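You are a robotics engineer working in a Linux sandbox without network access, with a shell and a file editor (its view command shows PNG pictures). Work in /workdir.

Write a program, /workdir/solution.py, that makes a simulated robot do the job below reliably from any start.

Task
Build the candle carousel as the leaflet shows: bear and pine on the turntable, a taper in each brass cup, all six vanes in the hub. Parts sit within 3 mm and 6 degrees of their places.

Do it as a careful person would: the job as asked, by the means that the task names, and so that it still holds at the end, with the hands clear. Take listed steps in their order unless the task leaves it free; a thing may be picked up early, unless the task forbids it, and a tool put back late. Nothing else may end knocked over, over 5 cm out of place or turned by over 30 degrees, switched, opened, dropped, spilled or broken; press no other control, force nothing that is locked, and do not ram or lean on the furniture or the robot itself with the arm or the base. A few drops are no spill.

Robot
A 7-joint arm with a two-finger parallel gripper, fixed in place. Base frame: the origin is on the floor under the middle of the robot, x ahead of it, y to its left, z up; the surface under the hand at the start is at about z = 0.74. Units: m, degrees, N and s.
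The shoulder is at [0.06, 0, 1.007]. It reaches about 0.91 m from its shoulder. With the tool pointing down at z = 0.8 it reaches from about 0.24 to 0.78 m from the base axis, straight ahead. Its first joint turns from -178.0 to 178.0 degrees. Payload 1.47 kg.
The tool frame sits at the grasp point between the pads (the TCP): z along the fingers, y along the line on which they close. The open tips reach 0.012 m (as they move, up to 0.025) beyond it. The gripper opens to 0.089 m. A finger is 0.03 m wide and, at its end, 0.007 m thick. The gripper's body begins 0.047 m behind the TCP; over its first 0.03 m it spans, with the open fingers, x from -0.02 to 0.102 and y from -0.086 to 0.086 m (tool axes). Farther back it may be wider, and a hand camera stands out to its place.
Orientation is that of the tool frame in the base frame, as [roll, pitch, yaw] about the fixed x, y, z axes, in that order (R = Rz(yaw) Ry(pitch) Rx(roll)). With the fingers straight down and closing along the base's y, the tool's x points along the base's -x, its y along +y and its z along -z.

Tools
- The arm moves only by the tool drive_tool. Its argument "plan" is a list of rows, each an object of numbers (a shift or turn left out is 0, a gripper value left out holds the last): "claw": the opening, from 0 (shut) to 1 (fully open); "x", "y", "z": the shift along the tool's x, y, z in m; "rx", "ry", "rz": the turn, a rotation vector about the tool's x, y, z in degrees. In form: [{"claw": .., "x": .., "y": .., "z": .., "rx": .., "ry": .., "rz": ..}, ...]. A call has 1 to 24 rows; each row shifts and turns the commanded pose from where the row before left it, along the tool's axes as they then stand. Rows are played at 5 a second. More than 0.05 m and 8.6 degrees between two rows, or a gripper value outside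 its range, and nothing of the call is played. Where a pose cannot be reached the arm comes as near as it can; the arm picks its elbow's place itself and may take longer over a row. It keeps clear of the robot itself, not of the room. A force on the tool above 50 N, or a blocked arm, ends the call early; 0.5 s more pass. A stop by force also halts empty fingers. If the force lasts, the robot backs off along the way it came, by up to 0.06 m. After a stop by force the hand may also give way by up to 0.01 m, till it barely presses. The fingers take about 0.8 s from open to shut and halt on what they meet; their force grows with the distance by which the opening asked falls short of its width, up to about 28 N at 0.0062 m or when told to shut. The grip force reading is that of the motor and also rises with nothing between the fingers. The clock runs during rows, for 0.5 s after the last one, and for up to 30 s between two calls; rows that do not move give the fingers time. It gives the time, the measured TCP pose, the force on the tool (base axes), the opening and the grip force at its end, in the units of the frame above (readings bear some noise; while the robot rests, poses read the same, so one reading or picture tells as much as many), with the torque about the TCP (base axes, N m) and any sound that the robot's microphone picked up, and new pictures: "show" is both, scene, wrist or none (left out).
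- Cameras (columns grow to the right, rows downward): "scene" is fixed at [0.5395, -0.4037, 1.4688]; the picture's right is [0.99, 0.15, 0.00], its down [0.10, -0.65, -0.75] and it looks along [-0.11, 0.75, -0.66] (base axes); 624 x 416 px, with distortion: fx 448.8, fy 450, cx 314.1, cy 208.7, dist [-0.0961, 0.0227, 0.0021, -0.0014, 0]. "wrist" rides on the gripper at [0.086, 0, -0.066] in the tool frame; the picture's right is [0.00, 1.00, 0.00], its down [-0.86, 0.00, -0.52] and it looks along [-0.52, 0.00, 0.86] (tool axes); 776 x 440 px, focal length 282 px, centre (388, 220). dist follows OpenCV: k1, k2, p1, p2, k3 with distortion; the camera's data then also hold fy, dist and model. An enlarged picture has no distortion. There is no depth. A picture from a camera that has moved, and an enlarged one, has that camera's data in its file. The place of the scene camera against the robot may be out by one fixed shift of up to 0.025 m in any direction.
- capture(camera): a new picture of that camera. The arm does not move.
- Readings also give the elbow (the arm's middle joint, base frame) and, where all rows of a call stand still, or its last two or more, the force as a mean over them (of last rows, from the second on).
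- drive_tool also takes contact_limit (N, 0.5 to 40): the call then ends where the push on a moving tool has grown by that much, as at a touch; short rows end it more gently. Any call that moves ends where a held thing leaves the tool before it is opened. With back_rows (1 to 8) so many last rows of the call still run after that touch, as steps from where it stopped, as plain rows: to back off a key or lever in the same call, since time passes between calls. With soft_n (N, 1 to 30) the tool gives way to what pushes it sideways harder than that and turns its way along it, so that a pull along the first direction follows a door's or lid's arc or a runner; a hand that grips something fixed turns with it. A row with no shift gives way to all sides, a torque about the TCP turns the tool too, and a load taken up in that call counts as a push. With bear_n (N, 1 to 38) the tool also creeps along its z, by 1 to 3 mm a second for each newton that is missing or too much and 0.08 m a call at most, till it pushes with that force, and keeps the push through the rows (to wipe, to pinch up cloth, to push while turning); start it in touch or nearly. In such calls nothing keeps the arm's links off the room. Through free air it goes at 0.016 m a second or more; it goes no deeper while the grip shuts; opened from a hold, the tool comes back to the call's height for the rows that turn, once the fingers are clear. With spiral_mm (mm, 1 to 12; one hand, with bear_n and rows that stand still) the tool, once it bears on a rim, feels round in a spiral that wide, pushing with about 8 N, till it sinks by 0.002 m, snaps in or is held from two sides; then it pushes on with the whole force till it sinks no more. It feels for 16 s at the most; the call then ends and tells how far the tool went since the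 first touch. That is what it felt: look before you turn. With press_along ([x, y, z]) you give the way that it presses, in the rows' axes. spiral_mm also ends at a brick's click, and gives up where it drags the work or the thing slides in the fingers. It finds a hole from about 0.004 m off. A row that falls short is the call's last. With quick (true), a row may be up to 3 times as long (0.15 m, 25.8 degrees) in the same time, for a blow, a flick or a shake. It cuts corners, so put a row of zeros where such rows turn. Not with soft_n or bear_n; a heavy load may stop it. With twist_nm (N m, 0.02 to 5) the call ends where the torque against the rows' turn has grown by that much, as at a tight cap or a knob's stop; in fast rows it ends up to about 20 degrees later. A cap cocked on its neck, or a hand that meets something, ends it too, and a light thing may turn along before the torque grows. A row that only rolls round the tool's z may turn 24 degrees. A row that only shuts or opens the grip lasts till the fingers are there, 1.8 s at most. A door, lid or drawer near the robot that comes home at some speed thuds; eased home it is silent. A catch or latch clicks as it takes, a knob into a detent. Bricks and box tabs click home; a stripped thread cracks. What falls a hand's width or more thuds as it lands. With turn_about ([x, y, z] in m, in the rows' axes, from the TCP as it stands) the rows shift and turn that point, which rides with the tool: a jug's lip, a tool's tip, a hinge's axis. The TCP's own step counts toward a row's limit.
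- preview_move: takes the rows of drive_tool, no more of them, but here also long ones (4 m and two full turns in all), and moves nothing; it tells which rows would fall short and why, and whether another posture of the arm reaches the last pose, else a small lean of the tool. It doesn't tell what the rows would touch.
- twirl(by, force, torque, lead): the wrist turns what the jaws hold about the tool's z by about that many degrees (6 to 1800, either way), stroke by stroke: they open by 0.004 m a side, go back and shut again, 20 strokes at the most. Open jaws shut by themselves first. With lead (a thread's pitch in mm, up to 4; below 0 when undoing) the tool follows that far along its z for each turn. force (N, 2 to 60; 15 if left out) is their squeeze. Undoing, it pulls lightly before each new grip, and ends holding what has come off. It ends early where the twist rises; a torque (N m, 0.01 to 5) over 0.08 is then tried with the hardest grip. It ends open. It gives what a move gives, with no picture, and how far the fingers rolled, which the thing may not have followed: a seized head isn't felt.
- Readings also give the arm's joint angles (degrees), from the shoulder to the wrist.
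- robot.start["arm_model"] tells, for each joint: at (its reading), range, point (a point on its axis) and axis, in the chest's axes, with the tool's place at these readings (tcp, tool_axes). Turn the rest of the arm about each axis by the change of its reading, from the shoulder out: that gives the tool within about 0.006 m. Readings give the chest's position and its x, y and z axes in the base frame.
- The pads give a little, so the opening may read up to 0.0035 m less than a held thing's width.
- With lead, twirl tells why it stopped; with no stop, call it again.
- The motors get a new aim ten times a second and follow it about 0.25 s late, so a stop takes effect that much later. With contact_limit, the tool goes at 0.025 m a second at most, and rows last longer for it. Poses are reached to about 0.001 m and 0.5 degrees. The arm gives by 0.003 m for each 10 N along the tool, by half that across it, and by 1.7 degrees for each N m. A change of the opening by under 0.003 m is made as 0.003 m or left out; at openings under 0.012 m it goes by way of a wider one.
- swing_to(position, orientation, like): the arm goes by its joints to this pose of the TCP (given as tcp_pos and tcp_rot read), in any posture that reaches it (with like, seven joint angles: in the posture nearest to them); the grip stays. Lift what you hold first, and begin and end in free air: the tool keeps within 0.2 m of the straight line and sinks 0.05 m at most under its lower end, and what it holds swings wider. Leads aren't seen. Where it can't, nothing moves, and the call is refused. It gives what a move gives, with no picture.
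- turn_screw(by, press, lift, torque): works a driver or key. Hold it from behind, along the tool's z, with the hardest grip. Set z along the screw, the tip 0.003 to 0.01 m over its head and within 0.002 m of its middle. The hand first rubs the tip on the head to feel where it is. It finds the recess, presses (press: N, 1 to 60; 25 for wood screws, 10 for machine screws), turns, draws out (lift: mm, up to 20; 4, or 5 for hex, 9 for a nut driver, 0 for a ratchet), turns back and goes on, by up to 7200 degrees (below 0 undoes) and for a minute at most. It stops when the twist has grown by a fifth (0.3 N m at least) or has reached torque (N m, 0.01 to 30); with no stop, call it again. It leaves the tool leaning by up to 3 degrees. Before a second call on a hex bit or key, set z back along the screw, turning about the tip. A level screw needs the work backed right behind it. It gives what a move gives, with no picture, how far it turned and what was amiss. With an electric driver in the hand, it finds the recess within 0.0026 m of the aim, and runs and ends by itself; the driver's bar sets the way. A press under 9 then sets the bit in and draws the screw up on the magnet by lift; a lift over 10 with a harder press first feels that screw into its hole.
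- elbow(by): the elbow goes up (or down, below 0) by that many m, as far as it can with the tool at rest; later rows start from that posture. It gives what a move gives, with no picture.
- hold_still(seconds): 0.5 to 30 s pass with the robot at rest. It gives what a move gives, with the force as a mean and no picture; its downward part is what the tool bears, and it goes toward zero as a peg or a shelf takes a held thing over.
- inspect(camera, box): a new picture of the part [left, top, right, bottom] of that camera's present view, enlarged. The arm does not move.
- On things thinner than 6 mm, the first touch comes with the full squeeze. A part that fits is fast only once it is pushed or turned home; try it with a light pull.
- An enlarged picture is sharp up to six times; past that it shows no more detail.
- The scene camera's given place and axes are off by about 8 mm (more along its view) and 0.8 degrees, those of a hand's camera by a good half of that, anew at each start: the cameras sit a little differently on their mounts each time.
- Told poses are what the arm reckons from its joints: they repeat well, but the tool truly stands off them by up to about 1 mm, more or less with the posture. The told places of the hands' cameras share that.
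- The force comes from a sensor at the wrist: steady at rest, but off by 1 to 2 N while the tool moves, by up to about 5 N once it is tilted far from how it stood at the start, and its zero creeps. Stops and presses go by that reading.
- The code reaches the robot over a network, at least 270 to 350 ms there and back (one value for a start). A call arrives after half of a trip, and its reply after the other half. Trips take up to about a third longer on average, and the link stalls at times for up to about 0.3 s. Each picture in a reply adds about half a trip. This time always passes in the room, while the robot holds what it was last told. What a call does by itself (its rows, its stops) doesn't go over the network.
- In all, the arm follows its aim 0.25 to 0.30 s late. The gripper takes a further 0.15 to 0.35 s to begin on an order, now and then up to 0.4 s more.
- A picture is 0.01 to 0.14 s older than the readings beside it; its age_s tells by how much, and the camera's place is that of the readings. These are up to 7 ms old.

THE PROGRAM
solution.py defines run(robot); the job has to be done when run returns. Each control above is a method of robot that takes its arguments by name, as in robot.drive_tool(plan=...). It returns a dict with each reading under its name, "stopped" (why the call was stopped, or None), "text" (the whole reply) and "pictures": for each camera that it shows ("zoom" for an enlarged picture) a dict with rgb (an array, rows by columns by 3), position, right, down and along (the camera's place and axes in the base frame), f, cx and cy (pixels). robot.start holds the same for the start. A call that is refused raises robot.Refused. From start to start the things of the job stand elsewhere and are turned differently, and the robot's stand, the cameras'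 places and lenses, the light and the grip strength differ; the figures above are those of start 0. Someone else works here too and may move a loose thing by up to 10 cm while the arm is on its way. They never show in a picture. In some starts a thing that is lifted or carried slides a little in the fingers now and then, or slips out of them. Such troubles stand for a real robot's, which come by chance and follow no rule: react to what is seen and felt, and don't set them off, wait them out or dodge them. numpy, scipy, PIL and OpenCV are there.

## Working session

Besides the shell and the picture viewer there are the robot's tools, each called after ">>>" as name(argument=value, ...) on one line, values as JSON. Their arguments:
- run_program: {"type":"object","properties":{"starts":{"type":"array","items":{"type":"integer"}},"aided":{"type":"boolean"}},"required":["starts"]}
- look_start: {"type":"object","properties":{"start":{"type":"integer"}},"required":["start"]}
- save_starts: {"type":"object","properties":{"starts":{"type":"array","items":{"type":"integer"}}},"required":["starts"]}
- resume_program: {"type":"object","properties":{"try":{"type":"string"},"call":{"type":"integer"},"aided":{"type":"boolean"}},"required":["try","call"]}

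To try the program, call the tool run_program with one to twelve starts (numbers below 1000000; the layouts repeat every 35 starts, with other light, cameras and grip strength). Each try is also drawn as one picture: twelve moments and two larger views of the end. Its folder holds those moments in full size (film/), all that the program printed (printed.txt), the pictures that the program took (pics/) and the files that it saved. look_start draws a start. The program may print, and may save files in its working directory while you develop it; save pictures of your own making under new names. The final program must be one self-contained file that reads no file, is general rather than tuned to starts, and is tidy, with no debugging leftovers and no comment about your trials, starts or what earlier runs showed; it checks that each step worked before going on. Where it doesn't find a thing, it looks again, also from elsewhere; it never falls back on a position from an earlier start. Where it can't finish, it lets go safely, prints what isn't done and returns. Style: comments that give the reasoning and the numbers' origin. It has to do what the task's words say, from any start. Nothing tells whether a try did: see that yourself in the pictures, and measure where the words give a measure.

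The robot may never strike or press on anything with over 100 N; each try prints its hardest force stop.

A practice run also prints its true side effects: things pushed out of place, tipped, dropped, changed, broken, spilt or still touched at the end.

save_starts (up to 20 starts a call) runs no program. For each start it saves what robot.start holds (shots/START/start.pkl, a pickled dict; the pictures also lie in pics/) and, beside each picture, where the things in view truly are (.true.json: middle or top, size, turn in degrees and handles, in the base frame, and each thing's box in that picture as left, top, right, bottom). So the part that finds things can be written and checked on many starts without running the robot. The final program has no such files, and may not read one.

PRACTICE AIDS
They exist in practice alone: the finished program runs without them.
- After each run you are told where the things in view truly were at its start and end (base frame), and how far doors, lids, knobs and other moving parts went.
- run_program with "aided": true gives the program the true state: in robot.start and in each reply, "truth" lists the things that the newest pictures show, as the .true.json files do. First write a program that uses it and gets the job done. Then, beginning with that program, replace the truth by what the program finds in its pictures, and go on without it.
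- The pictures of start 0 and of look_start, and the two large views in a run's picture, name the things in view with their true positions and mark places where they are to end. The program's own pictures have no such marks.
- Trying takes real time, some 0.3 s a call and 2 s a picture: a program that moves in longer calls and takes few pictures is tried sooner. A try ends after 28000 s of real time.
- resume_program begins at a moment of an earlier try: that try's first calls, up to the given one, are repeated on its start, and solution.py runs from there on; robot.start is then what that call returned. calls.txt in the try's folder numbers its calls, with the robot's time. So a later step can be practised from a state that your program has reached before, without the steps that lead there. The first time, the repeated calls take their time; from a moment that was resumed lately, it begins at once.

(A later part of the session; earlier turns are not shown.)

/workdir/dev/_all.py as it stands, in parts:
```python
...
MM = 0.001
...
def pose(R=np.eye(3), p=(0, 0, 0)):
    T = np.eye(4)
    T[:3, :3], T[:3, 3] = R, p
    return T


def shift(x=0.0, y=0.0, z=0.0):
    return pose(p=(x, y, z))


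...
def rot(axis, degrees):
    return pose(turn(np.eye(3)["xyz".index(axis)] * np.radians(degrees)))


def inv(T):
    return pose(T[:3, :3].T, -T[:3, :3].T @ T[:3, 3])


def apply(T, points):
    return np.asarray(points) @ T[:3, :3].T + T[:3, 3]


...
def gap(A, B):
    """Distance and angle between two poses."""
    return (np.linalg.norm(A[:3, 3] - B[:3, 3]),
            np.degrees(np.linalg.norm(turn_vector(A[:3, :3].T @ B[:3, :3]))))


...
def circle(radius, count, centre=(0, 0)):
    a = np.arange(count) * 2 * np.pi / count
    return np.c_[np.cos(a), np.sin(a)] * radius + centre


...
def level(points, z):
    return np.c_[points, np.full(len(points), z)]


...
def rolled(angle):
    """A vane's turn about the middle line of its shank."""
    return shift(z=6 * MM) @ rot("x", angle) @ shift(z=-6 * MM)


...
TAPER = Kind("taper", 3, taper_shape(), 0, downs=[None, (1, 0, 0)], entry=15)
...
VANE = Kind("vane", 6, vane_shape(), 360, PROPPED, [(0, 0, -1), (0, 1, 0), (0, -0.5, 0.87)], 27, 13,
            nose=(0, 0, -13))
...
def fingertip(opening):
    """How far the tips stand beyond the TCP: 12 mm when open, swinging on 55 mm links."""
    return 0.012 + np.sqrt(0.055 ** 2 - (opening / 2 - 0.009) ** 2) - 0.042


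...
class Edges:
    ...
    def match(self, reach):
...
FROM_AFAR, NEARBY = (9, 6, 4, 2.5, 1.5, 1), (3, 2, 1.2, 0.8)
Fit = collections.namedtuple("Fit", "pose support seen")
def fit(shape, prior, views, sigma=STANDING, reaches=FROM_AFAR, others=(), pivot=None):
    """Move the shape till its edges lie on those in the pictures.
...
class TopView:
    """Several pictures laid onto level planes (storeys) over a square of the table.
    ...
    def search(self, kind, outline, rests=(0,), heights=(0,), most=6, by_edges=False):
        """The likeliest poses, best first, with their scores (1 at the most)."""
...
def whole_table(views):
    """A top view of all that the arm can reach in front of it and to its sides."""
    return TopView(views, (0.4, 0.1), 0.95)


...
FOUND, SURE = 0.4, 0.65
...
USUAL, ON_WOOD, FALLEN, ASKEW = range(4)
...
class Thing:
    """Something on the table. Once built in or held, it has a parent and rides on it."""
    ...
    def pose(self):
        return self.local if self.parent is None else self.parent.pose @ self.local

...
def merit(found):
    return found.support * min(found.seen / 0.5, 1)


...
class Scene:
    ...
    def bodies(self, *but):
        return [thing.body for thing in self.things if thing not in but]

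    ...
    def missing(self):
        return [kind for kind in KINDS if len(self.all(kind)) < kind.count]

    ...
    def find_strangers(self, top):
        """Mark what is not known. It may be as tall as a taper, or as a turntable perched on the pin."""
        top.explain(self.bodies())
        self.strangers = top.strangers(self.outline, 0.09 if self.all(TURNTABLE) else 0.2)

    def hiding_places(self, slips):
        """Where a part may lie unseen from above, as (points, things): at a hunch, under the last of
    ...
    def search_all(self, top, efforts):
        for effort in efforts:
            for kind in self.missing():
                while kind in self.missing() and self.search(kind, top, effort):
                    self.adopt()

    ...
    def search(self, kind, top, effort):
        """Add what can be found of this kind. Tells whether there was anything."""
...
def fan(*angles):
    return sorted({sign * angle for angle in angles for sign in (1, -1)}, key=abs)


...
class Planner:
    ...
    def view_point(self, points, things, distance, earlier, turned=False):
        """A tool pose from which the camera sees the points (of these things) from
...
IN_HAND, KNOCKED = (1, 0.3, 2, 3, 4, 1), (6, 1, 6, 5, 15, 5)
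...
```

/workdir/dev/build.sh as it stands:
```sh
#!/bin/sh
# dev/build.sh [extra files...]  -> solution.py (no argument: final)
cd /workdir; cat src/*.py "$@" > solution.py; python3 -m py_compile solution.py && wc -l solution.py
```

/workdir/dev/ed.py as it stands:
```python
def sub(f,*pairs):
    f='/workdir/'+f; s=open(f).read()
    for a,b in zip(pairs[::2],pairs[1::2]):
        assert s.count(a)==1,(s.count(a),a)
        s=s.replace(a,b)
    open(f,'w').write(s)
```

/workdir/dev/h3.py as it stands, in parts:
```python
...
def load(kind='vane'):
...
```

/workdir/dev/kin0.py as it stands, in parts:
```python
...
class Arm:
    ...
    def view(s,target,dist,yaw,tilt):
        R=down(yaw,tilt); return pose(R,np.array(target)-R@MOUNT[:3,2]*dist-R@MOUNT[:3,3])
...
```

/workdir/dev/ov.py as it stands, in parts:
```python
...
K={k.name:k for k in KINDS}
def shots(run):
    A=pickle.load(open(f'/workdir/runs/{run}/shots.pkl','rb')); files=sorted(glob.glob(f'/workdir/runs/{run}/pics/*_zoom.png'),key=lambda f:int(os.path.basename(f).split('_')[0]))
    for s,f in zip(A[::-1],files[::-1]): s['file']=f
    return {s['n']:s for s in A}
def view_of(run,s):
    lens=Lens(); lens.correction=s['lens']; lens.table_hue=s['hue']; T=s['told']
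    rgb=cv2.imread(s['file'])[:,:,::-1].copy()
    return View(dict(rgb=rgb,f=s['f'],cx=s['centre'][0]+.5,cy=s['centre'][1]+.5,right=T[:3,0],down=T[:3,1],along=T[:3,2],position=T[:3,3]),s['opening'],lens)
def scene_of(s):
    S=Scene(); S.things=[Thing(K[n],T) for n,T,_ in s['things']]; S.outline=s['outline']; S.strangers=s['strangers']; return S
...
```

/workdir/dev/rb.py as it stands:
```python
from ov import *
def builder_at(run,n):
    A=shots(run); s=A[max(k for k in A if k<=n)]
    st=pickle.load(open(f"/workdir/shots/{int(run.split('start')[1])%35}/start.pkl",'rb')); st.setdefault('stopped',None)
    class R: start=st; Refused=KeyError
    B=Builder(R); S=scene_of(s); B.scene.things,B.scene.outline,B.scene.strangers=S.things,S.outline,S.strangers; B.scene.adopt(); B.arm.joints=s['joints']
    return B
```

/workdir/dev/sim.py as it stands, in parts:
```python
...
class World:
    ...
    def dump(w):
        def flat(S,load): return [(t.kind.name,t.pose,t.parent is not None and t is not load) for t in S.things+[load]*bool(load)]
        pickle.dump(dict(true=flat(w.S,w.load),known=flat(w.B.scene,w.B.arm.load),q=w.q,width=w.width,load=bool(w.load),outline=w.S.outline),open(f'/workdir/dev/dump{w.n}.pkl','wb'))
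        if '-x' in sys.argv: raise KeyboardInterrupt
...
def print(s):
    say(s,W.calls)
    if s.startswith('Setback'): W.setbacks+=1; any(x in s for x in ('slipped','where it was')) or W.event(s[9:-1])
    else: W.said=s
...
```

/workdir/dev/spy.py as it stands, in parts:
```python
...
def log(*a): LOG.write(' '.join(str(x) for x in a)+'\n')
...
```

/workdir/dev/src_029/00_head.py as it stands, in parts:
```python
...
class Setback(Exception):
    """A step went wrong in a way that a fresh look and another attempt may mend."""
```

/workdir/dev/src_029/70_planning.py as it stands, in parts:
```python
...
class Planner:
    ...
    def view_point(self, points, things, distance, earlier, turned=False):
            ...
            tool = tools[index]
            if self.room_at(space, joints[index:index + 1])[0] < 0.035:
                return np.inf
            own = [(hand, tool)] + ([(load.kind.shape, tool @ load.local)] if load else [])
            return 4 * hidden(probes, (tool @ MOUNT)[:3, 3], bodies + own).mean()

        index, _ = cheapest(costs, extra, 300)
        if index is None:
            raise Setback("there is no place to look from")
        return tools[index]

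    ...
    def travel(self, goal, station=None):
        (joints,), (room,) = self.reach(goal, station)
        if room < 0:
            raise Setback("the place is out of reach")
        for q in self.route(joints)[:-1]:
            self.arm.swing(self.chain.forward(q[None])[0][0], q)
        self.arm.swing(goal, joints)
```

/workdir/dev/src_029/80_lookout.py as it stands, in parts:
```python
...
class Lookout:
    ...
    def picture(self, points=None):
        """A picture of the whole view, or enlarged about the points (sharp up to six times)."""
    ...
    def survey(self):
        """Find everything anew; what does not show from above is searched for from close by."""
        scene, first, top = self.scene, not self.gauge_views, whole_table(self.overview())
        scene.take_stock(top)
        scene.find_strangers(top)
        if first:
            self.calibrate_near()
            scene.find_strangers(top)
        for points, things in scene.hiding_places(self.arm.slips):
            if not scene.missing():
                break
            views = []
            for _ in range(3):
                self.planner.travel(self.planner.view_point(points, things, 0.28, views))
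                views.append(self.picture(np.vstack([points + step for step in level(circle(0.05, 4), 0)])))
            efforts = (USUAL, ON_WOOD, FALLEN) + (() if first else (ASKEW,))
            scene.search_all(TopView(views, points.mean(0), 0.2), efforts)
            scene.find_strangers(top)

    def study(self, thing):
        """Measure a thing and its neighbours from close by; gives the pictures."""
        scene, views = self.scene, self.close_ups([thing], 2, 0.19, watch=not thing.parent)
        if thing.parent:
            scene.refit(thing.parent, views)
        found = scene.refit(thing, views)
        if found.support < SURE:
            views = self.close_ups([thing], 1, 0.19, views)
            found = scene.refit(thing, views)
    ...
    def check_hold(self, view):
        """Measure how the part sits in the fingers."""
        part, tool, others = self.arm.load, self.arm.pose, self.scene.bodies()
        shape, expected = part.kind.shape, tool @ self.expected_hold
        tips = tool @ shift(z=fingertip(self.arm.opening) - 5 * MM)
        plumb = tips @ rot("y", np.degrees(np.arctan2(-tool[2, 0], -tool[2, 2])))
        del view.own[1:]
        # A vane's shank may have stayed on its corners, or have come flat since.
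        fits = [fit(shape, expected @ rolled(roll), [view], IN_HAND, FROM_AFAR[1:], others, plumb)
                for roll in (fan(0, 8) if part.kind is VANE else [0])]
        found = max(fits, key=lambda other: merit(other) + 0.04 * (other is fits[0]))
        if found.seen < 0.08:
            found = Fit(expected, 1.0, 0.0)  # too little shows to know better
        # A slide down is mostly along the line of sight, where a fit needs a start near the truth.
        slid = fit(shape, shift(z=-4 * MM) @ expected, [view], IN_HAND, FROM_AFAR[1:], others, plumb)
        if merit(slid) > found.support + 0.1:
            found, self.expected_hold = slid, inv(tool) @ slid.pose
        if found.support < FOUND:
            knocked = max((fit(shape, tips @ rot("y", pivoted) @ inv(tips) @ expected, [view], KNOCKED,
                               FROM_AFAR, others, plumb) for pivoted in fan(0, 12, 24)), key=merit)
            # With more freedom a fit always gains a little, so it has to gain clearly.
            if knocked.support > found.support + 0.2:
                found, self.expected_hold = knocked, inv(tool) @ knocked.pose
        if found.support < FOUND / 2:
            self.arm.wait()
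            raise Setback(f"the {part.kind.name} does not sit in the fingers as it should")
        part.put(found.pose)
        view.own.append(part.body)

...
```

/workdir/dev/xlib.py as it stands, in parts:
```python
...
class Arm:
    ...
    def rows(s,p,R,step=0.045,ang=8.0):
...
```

View /workdir/dev/v.jpg

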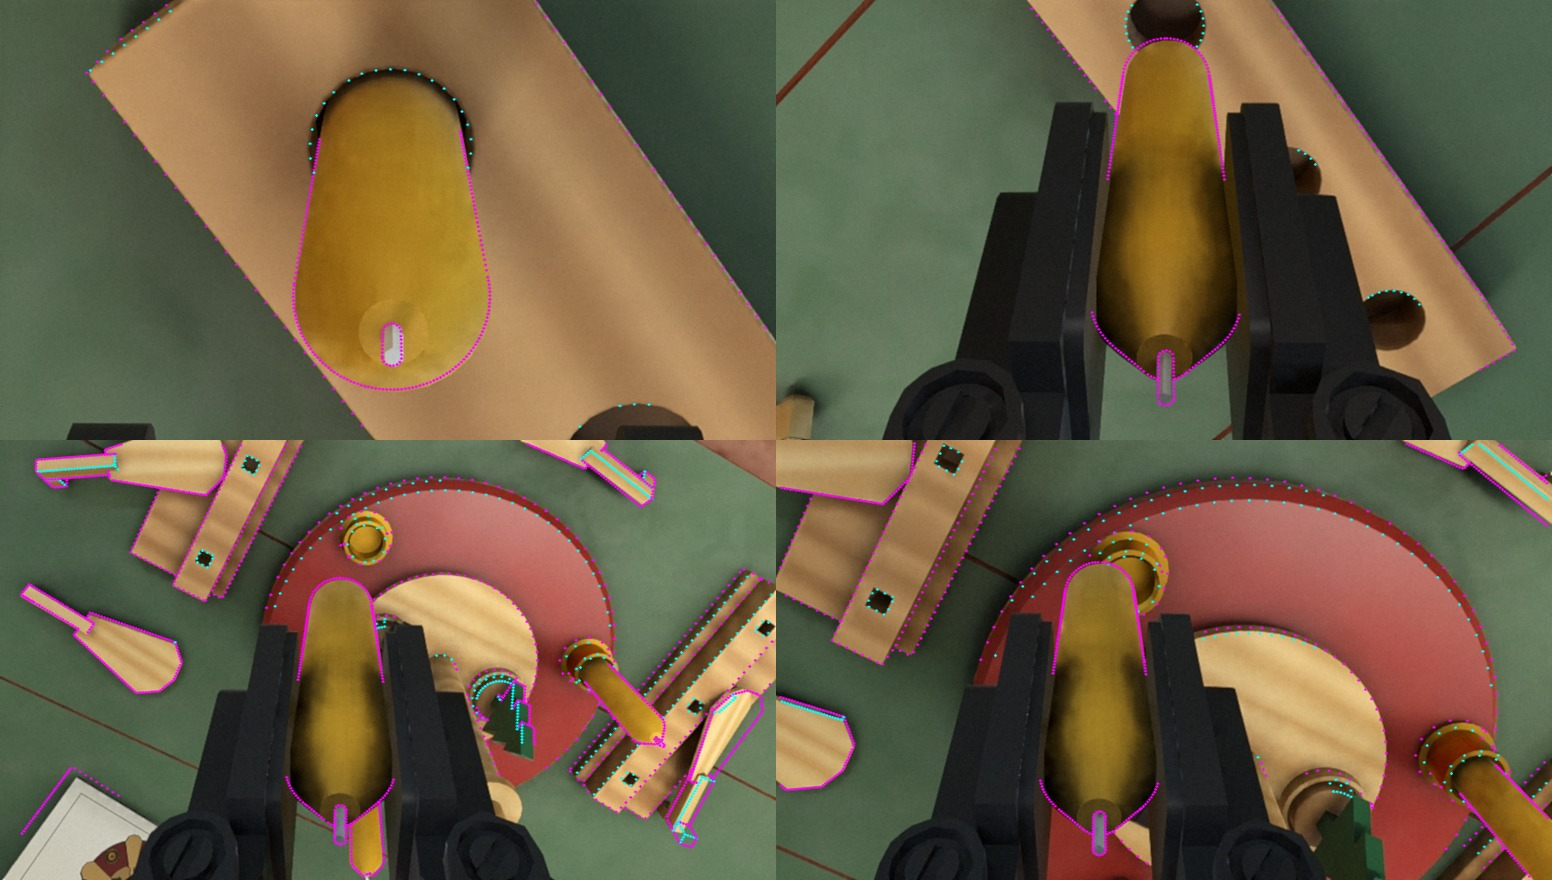

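```bash
cd /workdir && grep -n '^FOUND\|^SURE\|FOUND, SURE\|^GLIMPSE' src/*.py; sed -n '/^def merit/,/^$/p' src/*.py; cat > dev/u3.py <<'EOF'
import re,glob,numpy as np
num=lambda s:np.array([float(x) for x in re.findall(r'-?\d+\.?\d*',s)])
for d in sorted(glob.glob('/workdir/runs/02[06789]_*')):
    L=open(d+'/log.txt').read().split('\n'); seg=[]
    def flush():
        if any(r[5] or np.linalg.norm(r[3])>2.6 for r in seg if r[0]!='low'):
            print(d.split('/')[-1].replace('_start',' '),seg[0][0],' '.join(('|L%.0f'%r[1] if r[0]=='low' else f"{'S' if r[5] else ''}{r[1]:.2f}/{np.linalg.norm(r[3]):.1f}"+(f"/t{r[6][2]:.0f}" if len(r[6]) else '')).replace('0.','.') for r in seg[:11]))
    for l in L:
        m=re.match(r'\s+hold (\w+) s([\d.]+) seen([\d.]+) vs expected (\[.*?\]) (\[.*?\]) (SLID)?(?: TRUTH d(\[.*?\]))?',l)
        if m: seg.append((m[1],float(m[2]),float(m[3]),num(m[4]),num(m[5]),m[6],num((re.search(r'TRUTH d(\[.*?\])',l) or [0,''])[1])))
        elif 'lowered' in l and seg: seg.append(('low',num(l.split('short')[1])[2]))
        elif l.startswith('  take') : flush(); seg=[]
    flush()
EOF
dev/py u3.py | cut -c1-175
```

```text
src/60_scene.py:9:FOUND, SURE = 0.4, 0.65
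src/60_scene.py:11:GLIMPSE = 0.35
def merit(found):
    return found.support * min(found.seen / 0.5, 1)

020 163 pine .71/1.1/t-1 .62/3.5/t-1 .63/3.5/t-1 S.66/7.4/t-1 .53/.4/t-2 .58/.3/t-1 |L2
020 165 pine .77/.2/t-0 S.64/1.9/t-1 .63/.1/t-1 .63/.4/t-1 .66/.1/t-1 .73/1.5/t-0 |L2
020 170 vane .59/.5/t1 .60/3.2/t1 .63/3.1/t0 .65/3.2/t0 |L2
026 244 bear .57/1.9/t-1 .57/3.7/t-0 .57/3.6/t-0 .57/3.4/t-0 .52/3.4/t-0 .69/2.9/t0 |L2
026 244 pine .41/.8/t-1 .58/5.1/t-1 .58/5.1/t-1 .60/5.2/t-1 .47/5.2/t-0 .51/4.9/t-0 |L1
026 246 turntable .75/.0/t0 S.68/3.8/t0 .71/.1/t0 .71/.1/t1 |L3
026 246 pine .62/4.4/t-0 .62/4.2/t0 .57/4.6/t-0 .65/4.2/t-0 .54/4.4/t-0 .62/4.1/t0 |L2
026 248 pine .65/.3/t-0 .41/.5/t-1 .57/.2/t-0 .49/1.0/t-1 .64/.2/t-0 .50/.4/t-1 |L10 S.64/8.9/t-0
026 248 pine .68/.7/t-0 .52/3.1/t0 .50/3.1/t-0 .65/2.8/t-0 .49/3.0/t-0 .64/2.5/t1 |L1
026 249 bear .82/.5/t-1 .55/3.0/t-0 .55/3.0/t-0 .56/3.0/t-0 .54/2.9/t-1 .49/2.3/t-0 |L2
026 249 bear .59/1.0/t-2 .49/1.0/t-2 .68/2.5/t-0 .51/2.9/t0 .53/2.5/t-0 .59/3.8/t-2
026 251 turntable .80/.0/t-0 S.73/3.5/t-0 .75/.2/t-0 .74/.1/t-0 |L2
027 280 turntable .70/.3/t0 .55/.5/t3 S.64/3.4/t0 .65/.3/t1 |L3
027 280 bear .49/.5/t-0 .66/1.4/t-0 .59/.7/t-0 .58/2.7/t-0 .50/3.1/t-1 .55/1.6/t1 |L1
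027 280 pine .59/.7/t0 .56/4.0/t0 .53/3.8/t0 .57/4.1/t0 .64/4.1/t-0 .58/4.0/t0 |L2
027 285 taper S.61/4.9/t-3 .47/.8/t-2 .47/.3/t-3 .41/.2/t-2 .39/.5/t-3 .44/1.9/t-4 |L13 .36/1.3/t-3 |L-1
027 285 vane S.66/4.9/t-2 .65/.2/t-2 .67/.3/t-2 .61/2.4/t-2 |L8 .71/.5/t-3 |L-1
027 285 vane .46/.4/t-1 .58/1.8/t-0 S.76/1.6/t1 .80/.3/t1 |L3
027 285 vane .51/.8/t-1 S.69/2.1/t1 .68/.1/t0 .72/.2/t1 |L2
027 285 vane .47/.5/t-1 S.66/1.2/t1 .65/.1/t1 .68/.1/t0 |L2
027 291 vane .43/2.8/t-1 S.58/3.4/t-4 .65/.3/t-3 .57/.3/t-3 |L0
027 291 vane .46/.6/t-1 .44/.4/t-1 .39/2.6/t-2 .35/3.0/t-1 |L1
027 291 vane S.76/1.3/t-0 .71/.1/t-0 .68/.2/t-0 .72/.7/t-1 |L5
027 291 vane S.75/1.4/t-1 .70/.5/t-2 .60/.6/t-1 .70/.3/t-1 |L2
027 293 pine .63/1.7/t-0 .51/3.3/t-0 .50/3.3/t-0 .47/3.3/t-1 .50/3.1/t-0 .52/2.9/t0 |L2
028 316 vane .78/3.0/t0 .75/1.2/t1 .78/1.3/t1 .84/1.3/t1 |L2
028 317 pine .68/.7/t0 .58/1.4/t0 .52/1.4/t0 .64/1.6/t-0 .65/1.3/t-1 .72/3.0/t-0 |L2
028 323 bear .78/.2/t0 .60/2.8/t0 .57/2.6/t0 .56/2.8/t-0 .56/2.1/t1 .57/1.9/t0 |L2
028 331 vane .63/1.3/t-0 .45/.5/t0 .60/3.3/t1 .54/.7/t0 |L16 .44/.8/t0 |L2
028 333 vane .65/2.9/t0 .69/3.1/t0 .67/3.0/t0 .65/3.0/t0 |L2
028 336 vane .61/1.6/t1 .48/1.0/t1 .57/1.8/t0 .68/3.6/t1 |L3
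028 341 vane .56/.5/t0 .47/2.0/t4 .53/2.2/t3 .71/3.0/t2 |L2
029 353 taper .50/.4 S.58/3.7 .55/.1 .49/.0 .50/.1 .51/.2 |L1
029 359 taper .59/.7 .39/.6 .39/.3 .35/1.2 .36/.7 .31/1.0 |L15 S.41/5.0 |L12 .42/1.8 |L11
029 362 vane .67/.4 .68/2.4 .53/.2 S.63/3.0 |L2
029 366 vane .67/.7 .65/.8 .62/.8 .67/2.9 |L2
029 381 taper .53/.5 .45/.9 .44/1.7 .49/2.6 .55/1.4 .48/2.0 |L2
029 384 pine .79/.9 .72/3.9 .74/3.9 .75/4.1 .72/4.4 .54/1.8 |L10 .51/1.8 |L10 .52/1.8 |L10
```

```bash
cd /workdir && cat > dev/u4.py <<'EOF'
# replay check_hold variants over logged pictures; prints segments in which they differ
from ov import *
import types
def check(self, view, V):
    part, tool, others = self.load, view.tool, self.others
    shape, expected = part.kind.shape, tool @ self.expected_hold
    tips = tool @ shift(z=fingertip(self.opening) - 5 * MM)
    plumb = tips @ rot("y", np.degrees(np.arctan2(-tool[2, 0], -tool[2, 2])))
    F=lambda T: fit(shape, T, [view], IN_HAND, FROM_AFAR[1:], others, plumb)
    key=self.expected_hold.tobytes()
    if key not in self.cache:
        fits = [F(expected @ rolled(roll)) for roll in (fan(0, 8) if part.kind is VANE else [0])]
        self.cache[key]=(max(fits, key=lambda other: merit(other) + 0.04 * (other is fits[0])),F(shift(z=-4 * MM) @ expected))
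    found,slid=self.cache[key]; tag=''
    if found.seen < 0.08: found = Fit(expected, 1.0, 0.0)
    if V==0:
        if merit(slid) > found.support + 0.1: found, self.expected_hold,tag = slid, inv(tool) @ slid.pose,'S'
    else:
        if found.seen and slid.support*min(slid.seen/found.seen,1) > max(found.support, FOUND) + 0.1: found, self.expected_hold,tag = slid, inv(tool) @ slid.pose,'S'
    if found.support < FOUND:
        knocked = max((fit(shape, tips @ rot("y", pivoted) @ inv(tips) @ expected, [view], KNOCKED, FROM_AFAR, others, plumb) for pivoted in fan(0, 12, 24)), key=merit)
        if knocked.support > found.support + 0.2: found, self.expected_hold,tag = knocked, inv(tool) @ knocked.pose,'K'
    if V==2 and not tag and found.support>SURE and gap(found.pose,expected)[0]>2.5*MM: self.expected_hold,tag=inv(tool)@found.pose,'T'
    return found,tag
out=[]
for d in sorted(sum((glob.glob(f'/workdir/runs/{b}') for b in sys.argv[2:]),[])):
    run=d.split('/')[-1]; A=shots(run); segs=[]; prev=None
    for n in sorted(A):
        s=A[n]
        if s['load']:
            if not (prev and prev['load']): segs.append([])
            segs[-1].append(s)
        prev=s
    for seg in segs:
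        kind=K[seg[0]['load'][0]]; H=[types.SimpleNamespace(load=Thing(kind,np.eye(4)),expected_hold=seg[0]['load'][2]) for V in range(3)]; rows=[]
        for s in seg[:9]:
            v=view_of(run,s); others=scene_of(s).bodies(); cache={}; row=[]
            tr=[t for t in s['truth'] if kind.name in t['name'] and 'holder' not in t['name'] and (kind is not VANE or 'hub' not in t['name'])]
            for V,h in enumerate(H):
                h.others,h.opening,h.cache=others,s['opening'],cache; f,tag=check(h,v,V)
                c=apply(f.pose,kind.shape.centre if kind is not TAPER else (0,0,.0425))
                e=min((c-t['centre'] for t in tr),key=np.linalg.norm) if tr else None
                row.append((f.support,f.seen,tag,inv(v.tool)@f.pose,e))
            rows.append((s['n'],row))
        out.append((run,kind.name,rows))
    pickle.dump(out,open(sys.argv[1],'wb'))
EOF
(OMP_NUM_THREADS=1 dev/py u4.py u4a.pkl '026_*' '029_start359' '029_start384' '029_start353' '027_start2[678]*' > dev/s0.txt 2>&1 & OMP_NUM_THREADS=1 dev/py u4.py u4b.pkl '028_*' '027_start29*' > dev/s1.txt 2>&1; wait); cat dev/s0.txt dev/s1.txt | tail
```

```text
(no output)
```

```bash
cd /workdir && cat > dev/u5.py <<'EOF'
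from ov import *
D=pickle.load(open('u4a.pkl','rb'))+pickle.load(open('u4b.pkl','rb')); print(len(D),'carries')
for run,name,rows in D:
    d=[[gap(r[V][3],r[0][3])[0]*1e3 for n,r in rows] for V in (1,2)]
    if np.max(d)>1.2:
        print(run.replace('_start',' '),name,rows[0][0])
        for V in range(3):
            if V and np.max([gap(r[V][3],r[V-1][3])[0] for n,r in rows])<.0005: continue
            print('   V',V,' '.join(f"{r[V][2]}{r[V][0]:.2f}/".replace('0.','.')+(f"{np.linalg.norm(r[V][4])*1e3:.1f}" if r[V][4] is not None else f"z{r[V][3][2,3]*1e3:.0f}") for n,r in rows))
EOF
dev/py u5.py
```

```text
482 carries
026 248 bear 139
   V 0 .50/1.0 .73/0.6 .75/0.8 .69/1.0 .69/0.9 .79/0.4
   V 1 S.64/1.4 .76/0.8 .78/0.8 .80/0.8 .70/1.0 .72/0.8
026 249 bear 190
   V 0 .59/1.8 .49/2.2 .68/1.1 .51/0.9 .53/0.6 .59/1.6
   V 2 .59/1.8 .49/2.2 T.68/1.1 .46/1.1 .59/1.0 .59/2.0
029 359 taper 294
   V 0 .59/z73 .39/z72 .39/z73 .35/z74 .36/z74 .31/z74 S.41/z78 .42/z80 .34/z79
   V 1 .59/z73 .39/z72 .39/z73 .35/z74 .36/z74 .31/z74 .30/z74 .36/z74 .39/z74
029 384 pine 146
   V 0 .79/z50 .72/z52 .74/z52 .75/z52 .72/z52 .54/z48 .51/z47 .52/z48 .53/z48
   V 1 .79/z50 .72/z52 .74/z52 .75/z52 .72/z52 S.67/z53 .74/z53 .74/z53 .77/z53
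   V 2 .79/z50 T.72/z52 .79/z53 .81/z53 .76/z53 .66/z53 .71/z52 .75/z53 .76/z52
027 291 vane 609
   V 0 .43/1.1 S.58/4.0 .65/3.8 .57/3.9
   V 1 .43/1.1 K.62/2.3 .68/2.5 .62/2.6
```

```bash
cd /workdir && dev/py - <<'EOF'
from ed import sub
sub('src/80_lookout.py',
'''        # A slide down is mostly along the line of sight, where a fit needs a start near the truth.
        slid = fit(shape, shift(z=-4 * MM) @ expected, [view], IN_HAND, FROM_AFAR[1:], others, plumb)
        if merit(slid) > found.support + 0.1:
''',
'''        # A slide down is mostly along the line of sight, where a fit needs a start near the truth.
        # It has to fit clearly better, and not by hiding edges behind the fingers.
        slid = fit(shape, shift(z=-4 * MM) @ expected, [view], IN_HAND, FROM_AFAR[1:], others, plumb)
        if slid.support * min(slid.seen, found.seen) > (max(found.support, FOUND) + 0.1) * found.seen:
''')
EOF
grep -v '^      #' runs/029_start357/log.txt | sed -n '1,60p' | grep -v refit | cut -c1-140 | head -48; sed -n '/def hiding_places/,/^    def [a-z_]*(self/p' src/60_scene.py; sed -n '/def find_strangers/,/^    def [a-z_]*(self/p' src/60_scene.py
```

```text
SURVEY t 6.7
    search leaflet effort0 +1 2s ['[680.1, 469.0, 740.0] [0.0, 0.0, -36.0]']
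  calibrated [2.1, 1.2, 4.4] [0.0, 0.0, 0.0] 
    search leaflet effort0 +1 2s ['[689.1, 460.0, 740.0] [0.0, 0.0, -36.0]']
    search turntable effort0 +1 6s ['[32.2, 521.8, 740.1] [-0.0, -0.0, -124.5]']
    search hub effort0 +1 1s ['[602.6, -57.8, 740.1] [-0.0, 0.0, 33.1]']
    search taper effort0 +3 2s ['[789.1, 30.0, 746.2] [0.5, -0.1, 3.0]', '[737.9, 8.6, 745.8] [0.4, 0.4, -1.8]', '[687.5, -13.0, 745.8] [0.4
    search vane holder effort0 +1 4s ['[492.2, 78.9, 740.1] [0.0, 0.0, -49.5]']
    search vane holder effort0 +1 3s ['[243.6, 356.8, 740.2] [0.0, 0.0, 134.9]']
    search candle block effort0 +1 1s ['[738.5, 8.9, 740.3] [-0.0, 0.0, 22.9]']
    search bear effort0 +1 2s ['[330.6, 582.3, 740.1] [-0.0, -0.0, 106.0]']
    search pine effort0 +1 1s ['[377.8, 524.4, 740.0] [-0.0, -0.0, 110.4]']
    search vane effort0 +5 5s ['[83.0, 405.6, 754.0] [-34.3, 7.9, 19.4]', '[434.7, 45.7, 765.9] [-0.2, 5.2, -49.5]', '[650.9, 162.6, 754.4] 
    search vane effort0 +0 4s []
    search vane effort2 +0 10s []
  calibrated near [2.2, 1.4, 4.6] [0.1, -0.0, 0.1]
PRINT Setback: there is no place to look from. t 119.0 call 50
SURVEY t 123.4
  AUDIT
    search leaflet effort0 +1 2s ['[689.1, 460.0, 740.0] [0.0, 0.0, -36.0]']
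    search vane effort0 +0 5s []
    search vane effort2 +0 10s []
    search vane effort0 +0 4s []
    search vane effort1 +0 6s []
    search vane effort2 +0 7s []
    search vane effort3 +0 26s []
    search vane effort0 +0 1s []
    search vane effort1 +0 7s []
    search vane effort2 +0 7s []
    search vane effort3 +0 28s []
    search vane effort0 +1 3s ['[337.9, 440.8, 754.0] [-17.9, 6.4, -161.8]']
  surveyed 121s missing [] strangers 0
STEP turntable t 291.0 call 104
    plan turntable cost 0.0 1.3s grasp [-0.0, -0.0, 161.4] [180.0, 0.0, 180.0] w10.0 seat [334.4, 206.6, 768.2] [-0.0, -0.0, 127.0]
  study turntable [32.2, 521.7, 740.1] [-0.0, -0.0, -125.0]
    plan turntable cost 0.0 0.3s grasp [-0.0, -0.0, 161.4] [180.0, 0.0, 180.0] w10.0 seat [334.4, 206.6, 768.2] [-0.0, -0.0, 127.0]
  take
    hold turntable s0.71 seen0.72 vs expected [0.0, 0.1, -0.5] [0.2, -0.1, 0.1]  
    plan turntable cost 0.0 0.0s grasp [-0.1, -0.1, 161.3] [179.8, -0.1, -179.9] w10.1 seat [334.4, 206.6, 768.2] [-0.0, -0.0, 127.0]
  approach
  find_carousel
    def hiding_places(self, slips):
        """Where a part may lie unseen from above, as (points, things): at a hunch, under the last of
        these places where one slipped, at anything unknown, and on or beside the larger things."""
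        places = [(apply(found.pose, kind.shape.cloud), []) for kind, found in self.hunches.items()
                  if kind in self.missing() and found.support > FOUND - 0.1]
        places += [(level(circle(0.12, 12, slip[:2]), TABLE), []) for slip in slips[-1:]]
        unknown = self.strangers[self.strangers[:, 2] < TABLE + 0.025]
        unknown = unknown[np.linalg.norm(unknown[:, :2], axis=1) < RANGE]
        while len(unknown) and len(places) < 4:
            near = np.linalg.norm(unknown - unknown[0], axis=1) < 0.12
            places.append((unknown[near], []))
            unknown = unknown[~near]
        return places + [(thing.cloud, [thing]) for kind in (HOLDER, BASE, BLOCK, TURNTABLE)
                         for thing in self.loose(kind)]

    def search_all(self, top, efforts):
    def find_strangers(self, top):
        """Mark what is not known. It may be as tall as a taper, or as a turntable perched on the pin."""
        top.explain(self.bodies())
        self.strangers = top.strangers(self.outline, 0.09 if self.all(TURNTABLE) else 0.2)

    def hiding_places(self, slips):
```

```bash
cd /workdir && dev/py - <<'EOF'
from rb import *
A=shots('029_start357'); print(sorted(A)[:26])
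B=builder_at('029_start357',50); s=A[50]
V=[view_of('029_start357',A[n]) for n in sorted(A)[:10]]
for v in V: pass
B.scene.find_strangers(whole_table(V))
print(len(B.scene.strangers), B.scene.missing()[0].name, {k.name:(round(f.support,2),f.pose[:3,3].round(3)) for k,f in B.scene.hunches.items()})
for p,t in B.scene.hiding_places([]):
    try: B.planner.view_point(p,t,0.28,[]); ok=True
    except Setback: ok=False
    print(p.mean(0).round(3),len(p),[x.kind.name for x in t],ok)
EOF
grep -n 'hunches' src/*.py; grep -n 'class Setback' -A3 src/*.py
```

```text
[6, 8, 10, 12, 14, 16, 18, 20, 22, 24, 27, 29, 34, 39, 42, 47, 50, 54, 56, 58, 60, 62, 64, 66, 68, 70]
110420 vane {}
[-0.1  0.6  0.8] 589 [] True
[-0.   0.7  0.8] 1193 [] True
[0.  0.4 0.8] 391 [] True
[0.1 0.8 0.8] 1165 [] True
[0.5 0.1 0.7] 4646 ['vane holder'] True
[0.2 0.4 0.7] 4646 ['vane holder'] True
[0.3 0.2 0.8] 12288 ['base'] True
[0.7 0.  0.8] 2802 ['candle block'] True
[0.  0.5 0.8] 6794 ['turntable'] True
src/60_scene.py:142:        self.hunches = {}  # for each kind, the best find that was too weak to count
src/60_scene.py:348:        self.hunches.clear()
src/60_scene.py:359:        places = [(apply(found.pose, kind.shape.cloud), []) for kind, found in self.hunches.items()
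src/60_scene.py:436:                self.hunches[kind] = max(self.hunches.get(kind, found), found, key=merit)
src/00_head.py:23:class Setback(Exception):
src/00_head.py-24-    """A step went wrong in a way that a fresh look and another attempt may mend."""
```

```bash
cd /workdir && dev/py - <<'EOF'
from ed import sub
sub('src/00_head.py',
'''    """A step went wrong in a way that a fresh look and another attempt may mend."""
''',
'''    """A step went wrong in a way that a fresh look and another attempt may mend."""


class OutOfSight(Setback):
    """The arm cannot bring its camera to where a look is wanted."""
''')
sub('src/70_planning.py','raise Setback("there is no place to look from")','raise OutOfSight("there is no place to look from")')
sub('src/80_lookout.py','raise Setback("there is no place to look from")','raise OutOfSight("there is no place to look from")',
'''        for points, things in scene.hiding_places(self.arm.slips):
            if not scene.missing():
                break
            views = []
            for _ in range(3):
                self.planner.travel(self.planner.view_point(points, things, 0.28, views))
                views.append(self.picture(np.vstack([points + step for step in level(circle(0.05, 4), 0)])))
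            efforts = (USUAL, ON_WOOD, FALLEN) + (() if first else (ASKEW,))
            scene.search_all(TopView(views, points.mean(0), 0.2), efforts)
            scene.find_strangers(top)
''',
'''        efforts = (USUAL, ON_WOOD, FALLEN) + (() if first else (ASKEW,))
        for points, things in scene.hiding_places(self.arm.slips):
            if not scene.missing():
                break
            views, around = [], np.vstack([points + step for step in level(circle(0.05, 4), 0)])
            with contextlib.suppress(OutOfSight):
                for _ in range(3):
                    self.planner.travel(self.planner.view_point(points, things, 0.28, views))
                    views.append(self.picture(around))
                scene.search_all(TopView(views, points.mean(0), 0.2), efforts)
                scene.find_strangers(top)
''')
EOF
cat src/00_head.py src/10_geometry.py src/40_arm.py
```

```text
"""Build the candle carousel in the order of its leaflet.

Turntable on the pin, bear and pine in its rings, tapers in the cups, hub on the
spigot, three alternate vanes, then the other three.

Everything is found with the hand camera: a survey from above gives rough places,
and models of the parts are then fitted to the edges in enlarged pictures. Each
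part is looked at just before it is taken, again in the fingers together with the
seat it goes into, and once more after it is let go.
"""
import collections
import contextlib
import functools
import itertools

import cv2
import numpy as np
from scipy import ndimage
from scipy.spatial import ConvexHull, cKDTree
from scipy.spatial.transform import Rotation


class Setback(Exception):
    """A step went wrong in a way that a fresh look and another attempt may mend."""


class OutOfSight(Setback):
    """The arm cannot bring its camera to where a look is wanted."""


# ---------------------------------------------------------------------------
# Rigid motions (4 x 4 matrices, metres; angles in degrees unless told)
# ---------------------------------------------------------------------------

MM = 0.001
UP = np.array([0.0, 0.0, 1.0])


def pose(R=np.eye(3), p=(0, 0, 0)):
    T = np.eye(4)
    T[:3, :3], T[:3, 3] = R, p
    return T


def shift(x=0.0, y=0.0, z=0.0):
    return pose(p=(x, y, z))


def turn(vector):
    """Rotation matrix of a rotation vector in radians."""
    return cv2.Rodrigues(np.array(vector, float))[0]


def turn_vector(R):
    return Rotation.from_matrix(R).as_rotvec()


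def rot(axis, degrees):
    return pose(turn(np.eye(3)["xyz".index(axis)] * np.radians(degrees)))


def inv(T):
    return pose(T[:3, :3].T, -T[:3, :3].T @ T[:3, 3])


def apply(T, points):
    return np.asarray(points) @ T[:3, :3].T + T[:3, 3]


def unit(v):
    return v / np.maximum(np.linalg.norm(v, axis=-1, keepdims=True), 1e-12)


def nudge(T, step):
    """T shifted by step[:3] and turned about its own origin by step[3:] (outer axes)."""
    return pose(turn(step[3:]) @ T[:3, :3], T[:3, 3] + step[:3])


def heading(T):
    return np.degrees(np.arctan2(T[1, 0], T[0, 0]))


def lean(T):
    """Angle between the frame's z and the vertical."""
    return np.degrees(np.arccos(np.clip(T[2, 2], -1, 1)))


def gap(A, B):
    """Distance and angle between two poses."""
    return (np.linalg.norm(A[:3, 3] - B[:3, 3]),
            np.degrees(np.linalg.norm(turn_vector(A[:3, :3].T @ B[:3, :3]))))


def wrap(degrees, period=360.0):
    return (degrees + period / 2) % period - period / 2


# ---------------------------------------------------------------------------
# The hand and the arm
# ---------------------------------------------------------------------------

FULL_OPENING = 0.089
# The hand camera in the tool frame, as given with the robot (it looks 31 degrees inward).
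MOUNT = shift(0.0865, 0, -0.0663) @ rot("y", -31.1) @ rot("z", 90)
# The mast of the robot's stand, from the shoulder; the arm's links stop 0.11 m short of it.
MAST, MAST_GAP = np.array([-0.16, 0.14]), 0.11


def fingertip(opening):
    """How far the tips stand beyond the TCP: 12 mm when open, swinging on 55 mm links."""
    return 0.012 + np.sqrt(0.055 ** 2 - (opening / 2 - 0.009) ** 2) - 0.042


def hand_boxes(opening):
    """Boxes (low corner, high corner) round the half of the hand with y >= 0."""
    y, z = opening / 2 / MM, fingertip(opening) / MM
    return MM * np.array([
        [(-15, y, z - 40), (15, y + 7, z)],                     # pad
        [(-9, y, z - 52), (9, y + 13, z - 8)],                  # plate behind it
        [(-14, y, z - 52), (14, y + 20, z - 35)],               # its hinge
        [(-16, 0, -47), (16, y + 32, z - 46)],                  # links, widening upward
        [(-16, 0, -105), (16, min(y + 53, 87), z - 54)],
        [(-20, 0, -80), (20, 52, -47)],                         # housing
        [(-28, 0, -152), (28, 52, -77)],
        [(-50, 0, -125), (0, 20, -83)],                         # connector
        [(75, 0, -94), (114, 14, -55)],                         # camera
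        [(0, 0, -160), (100, 20, -85)],                         # its bracket
        [(-46, 0, -290), (46, 46, -150)]])                      # wrist


def box_clearance(boxes, points):
    """Distance from the boxes, mirrored in y, to each point (tool frame); below 0 within."""
    folded = np.c_[points[:, 0], np.abs(points[:, 1]), points[:, 2]][:, None]
    low = np.where(boxes[:, 0] == 0, -1, boxes[:, 0]) * (0, 1, 0) + boxes[:, 0] * (1, 0, 1)
    outside = np.maximum(low - folded, folded - boxes[:, 1])
    return (np.sqrt((np.maximum(outside, 0) ** 2).sum(2)) + np.minimum(outside.max(2), 0)).min(1)


def box_corners(boxes):
    """Eight corners of each box and of its mirror image."""
    pick = np.array(list(itertools.product((0, 1), repeat=3)))
    corners = boxes[:, pick, np.arange(3)]
    return np.r_[corners, corners * (1, -1, 1)]


def pointing_down(yaw, tilt=0.0):
    """Tool axes with x towards `yaw` and the fingers tilted from straight down towards it."""
    return rot("z", yaw) @ rot("x", 180) @ rot("y", tilt)


class Kinematics:
    """The arm's chain from robot.start, for many postures at once (radians)."""

    def __init__(self, start):
        model, chest = start["arm_model"], np.array(start["chest position"])
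        self.zero, self.limits = np.radians(model["at"]), np.radians(model["range"])
        self.points, self.axes = model["point"] + chest, unit(np.array(model["axis"]))
        self.tool = pose(Rotation.from_matrix(np.transpose(model["tool_axes"])).as_matrix(),
                         model["tcp"] + chest)
        self.shoulder = self.points[1]
        # Narrower than the joints allow: the elbow stays over the stand and upright; the arm is
        # straight with joint 4 near 22 and folded at 170; a forearm rolled far is near a flip; a
        # wrist bent farther brings the camera against the forearm.
        self.limits[1:6] = np.radians([(-48, 110), (-55, 55), (27, 168), (-88, 88), (-80, 140)])

    def forward(self, q):
        """Tool poses, and a point on and the direction of each joint's axis."""
        R, t = np.tile(np.eye(3), (len(q), 1, 1)), np.zeros((len(q), 3))
        points, axes = np.zeros((2, len(q), 7, 3))
        for j in range(7):
            points[:, j], axes[:, j] = R @ self.points[j] + t, R @ self.axes[j]
            R = R @ Rotation.from_rotvec(np.outer(q[:, j] - self.zero[j], self.axes[j])).as_matrix()
            t = points[:, j] - R @ self.points[j]
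        T = np.tile(np.eye(4), (len(q), 1, 1))
        T[:, :3, :3], T[:, :3, 3] = R, t
        return T @ self.tool, points, axes

    def inverse(self, poses, seed=None):
        """Elbow-up postures for the poses, and the room left to the nearest limit (degrees;
        2 mm from the mast count as one)."""
        poses = np.reshape(poses, (-1, 4, 4))
        if seed is None:
            wrist = poses[:, :3, 3] - 0.25 * poses[:, :3, 2] - self.shoulder
            q = np.tile(np.radians([0, 25, 0, 85, 0, 60, 0]), (len(poses), 1))
            q[:, 0] = np.arctan2(wrist[:, 1], wrist[:, 0])
            left = np.swapaxes(self.forward(q)[0], 1, 2)[:, :3, :3] @ poses[:, :3, :3]
            q[:, 6] = np.arctan2(left[:, 1, 0] - left[:, 0, 1], left[:, 0, 0] + left[:, 1, 1])
        else:
            q = np.array(seed, float) * np.ones((len(poses), 1))
        # A faint pull keeps the elbow upright (joint 3) and the forearm unrolled (joint 5), and a
        # stronger one keeps joint 1 from turning the upper arm towards the mast.
        pull, farthest = np.array([0, 0, 2e-4, 0, 2e-5, 0, 0]), np.radians(95) * np.eye(7)[0]
        for step in range(24):
            T, points, axes = self.forward(q)
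            miss = np.c_[poses[:, :3, 3] - T[:, :3, 3],
                         0.2 * turn_vector(poses[:, :3, :3] @ np.swapaxes(T[:, :3, :3], 1, 2))]
            J = np.concatenate([np.cross(axes, T[:, None, :3, 3] - points), 0.2 * axes], 2)
            weight = (pull + 1e-3 * (q > farthest) * (farthest > 0)) * (step < 18)
            change = np.linalg.solve(J @ np.swapaxes(J, 1, 2) + (weight + 1e-4)[:, None] * np.eye(7),
                                     J @ miss[..., None] - (weight * (q - farthest))[..., None])[..., 0]
            q += change / np.maximum(1, np.abs(change).max(1) / 0.4)[:, None]
            q[:, 3] = np.maximum(q[:, 3], np.radians(23))
        if seed is None:
            q[:, 6] = wrap(q[:, 6], 2 * np.pi)
        room = np.degrees(np.minimum(q - self.limits[:, 0], self.limits[:, 1] - q)).min(1)
        links = np.concatenate([np.linspace(points[:, j], points[:, j + 2], 8) for j in (1, 3)])
        apart = np.linalg.norm(links[..., :2] - self.shoulder[:2] - MAST, axis=2).min(0)
        room = np.minimum(room, (apart - MAST_GAP) / (2 * MM))
        # With joints 2 and 6 both near 0 the arm is singular, and rows throw it about.
        room = np.minimum(room, np.degrees(np.hypot(q[:, 1], q[:, 5])) - 15)
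        return q, np.where(np.linalg.norm(miss, axis=1) < MM, room, -99)

    def swings(self, start, end):
        """Postures that cut a way by the joints into short swings. Where the tool would stray 0.2 m
        from the straight line or sink 0.05 m, swing_to makes for some other posture; these keep
        within 0.4 of both."""
        track = self.forward(np.linspace(start, end, 9))[0][:, :3, 3]
        line = np.linspace(track[0], track[-1], 9)
        if (np.linalg.norm(track - line, axis=1).max() < 0.08 and track[:, 2].min() > line[:, 2].min() - 0.02
                and np.abs(end - start).max() < np.radians(120)):
            return [end]
        return self.swings(start, (start + end) / 2) + self.swings((start + end) / 2, end)

    def link_spheres(self, q):
        """Centres of 60 mm spheres that cover the forearm and the wrist."""
        points = self.forward(q)[1]
        share = np.linspace(0, 1, 7)[:, None]
        forearm = points[:, None, 3] * (1 - share) + points[:, None, 5] * share
        return np.concatenate([forearm, points[:, None, 5:7].mean(2)], 1)


def between(A, B, step=0.04):
    """Poses along the straight line from A (left out) to B, within a row's limits."""
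    distance, angle = gap(A, B)
    count = int(max(1, np.ceil(distance / step), np.ceil(angle / 8)))
    change = np.r_[B[:3, 3] - A[:3, 3], turn_vector(B[:3, :3] @ A[:3, :3].T)]
    return [nudge(A, change * (k + 1) / count) for k in range(count)]


class Arm:
    """Moves the tool. Rows count from the commanded pose, so that is tracked as `aim`.

    The tool stands off its told pose by up to 1 mm, with the posture. Each picture tells
    where it is by the camera's reckoning, and `error` carries that on to the moves nearby.
    """

    def __init__(self, robot):
        self.robot, self.chain = robot, Kinematics(robot.start)
        self.load, self.error = None, np.eye(4)
        self.slips = []  # where parts have left the fingers
        self.note(robot.start)
        self.aim = self.pose

    def note(self, reply):
        self.pose = pose(Rotation.from_euler("xyz", reply["tcp_rot"], degrees=True).as_matrix(),
                         reply["tcp_pos"]) @ self.error
        self.joints, self.opening = np.radians(reply["joint angles"]), reply["width"]
        return reply["stopped"]

    def correct(self, tool):
        change = inv(self.pose) @ tool
        self.pose, self.aim, self.error = tool, self.aim @ change, self.error @ change

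    def follow(self, poses, **options):
        """Play the poses as rows. Tells whether a touch ended them early."""
        poses = [T for A, B in zip([self.aim, *poses], poses) for T in between(A, B, 0.045)]
        for first in range(0, len(poses), 24):
            batch, rows = poses[first:first + 24], []
            for A, B in zip([self.aim, *batch], batch):
                step = inv(A) @ B
                values = np.r_[step[:3, 3], np.degrees(turn_vector(step[:3, :3]))]
                rows.append(dict(zip(("x", "y", "z", "rx", "ry", "rz"), values.tolist())))
            stopped = self.note(self.robot.drive_tool(plan=rows, **options))
            if stopped:
                # The aim stays on the rows' line, as far along it as the tool got.
                line = [T for A, B in zip([self.aim, *batch], batch) for T in between(A, B, MM / 4)]
                batch = [min(line, key=lambda T: np.dot(gap(T, self.pose), (1, 0.002)))]
            if self.arrive(batch[-1], stopped, "contact_limit" in options):
                return True
        return False

    def arrive(self, aim, stopped, feeling=False):
        """Take stock after a move. Beyond the joints' dead band (1 mm, 0.5 degrees) the
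        reading is trusted over the tracked aim, whose small errors add up on long ways."""
        distance, angle = gap(aim, self.pose)
        self.aim = pose((self.pose if angle > 0.8 else aim)[:3, :3],
                        (self.pose if distance > 1.5 * MM else aim)[:3, 3])
        if self.load and ("left" in str(stopped) or self.opening < 3 * MM):
            name, self.load = self.load.kind.name, None
            self.slips.append(self.pose[:3, 3])
            raise Setback(f"the {name} slipped out of the fingers")
        if (stopped and not feeling) or distance > 12 * MM or angle > 4:
            raise Setback(f"the arm fell short: {stopped or 'out of reach'}")
        return bool(stopped)

    def move(self, goal, step=0.04, **options):
        return self.follow(between(self.aim, goal, step) + [goal], **options)

    def settle(self, goal):
        """Come closer over or under the goal than the joints' dead band allows in one move."""
        self.move(goal, 4 * MM)
        for _ in range(3):
            miss = goal[:3, 3] - self.pose[:3, 3]
            if np.hypot(*miss[:2]) < 0.35 * MM:
                break
            self.move(shift(*miss[:2]) @ self.aim)

    def swing(self, goal, joints):
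        """Go by the joints, which also undoes the elbow's drift; by rows if that is refused."""
        angles = Rotation.from_matrix(goal[:3, :3]).as_euler("xyz", degrees=True)
        try:
            reply = self.robot.swing_to(position=goal[:3, 3].tolist(), orientation=angles.tolist(),
                                        like=np.degrees(joints).tolist())
        except self.robot.Refused:
            way = self.chain.forward(np.linspace(self.joints, joints, 12)[1:-1])[0]
            self.follow([*way, goal])
        else:
            self.error = np.eye(4)
            self.arrive(goal, self.note(reply))
            if np.abs(np.subtract(*self.chain.link_spheres(np.array([self.joints, joints])))).max() > 0.08:
                raise Setback("the arm took another posture than was asked for")

    def grip(self, opening):
        """Open or shut the fingers; the second row gives them time to come to rest."""
        claw = float(np.clip(opening / FULL_OPENING, 0, 1))
        self.note(self.robot.drive_tool(plan=[{"claw": claw}, {"claw": claw}]))

    def wait(self):
        """Stand still for a moment, to learn whether the load is still there."""
        self.arrive(self.aim, self.note(self.robot.hold_still(seconds=0.5)))
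```

```bash
cd /workdir && awk 'length>110{print FILENAME": "FNR}' src/*.py; dev/build.sh dev/spy.py && (python3 -m pyflakes solution.py 2>/dev/null | head -5; OMP_NUM_THREADS=1 timeout 560 dev/py sim.py 7 | tail -n 3) && rm -rf dev/src_030 && cp -r src dev/src_030
```

```text
2952 solution.py
7 OK calls504 pics171 relays1 mv0 sl0 sb0 q2:-39 97s
```

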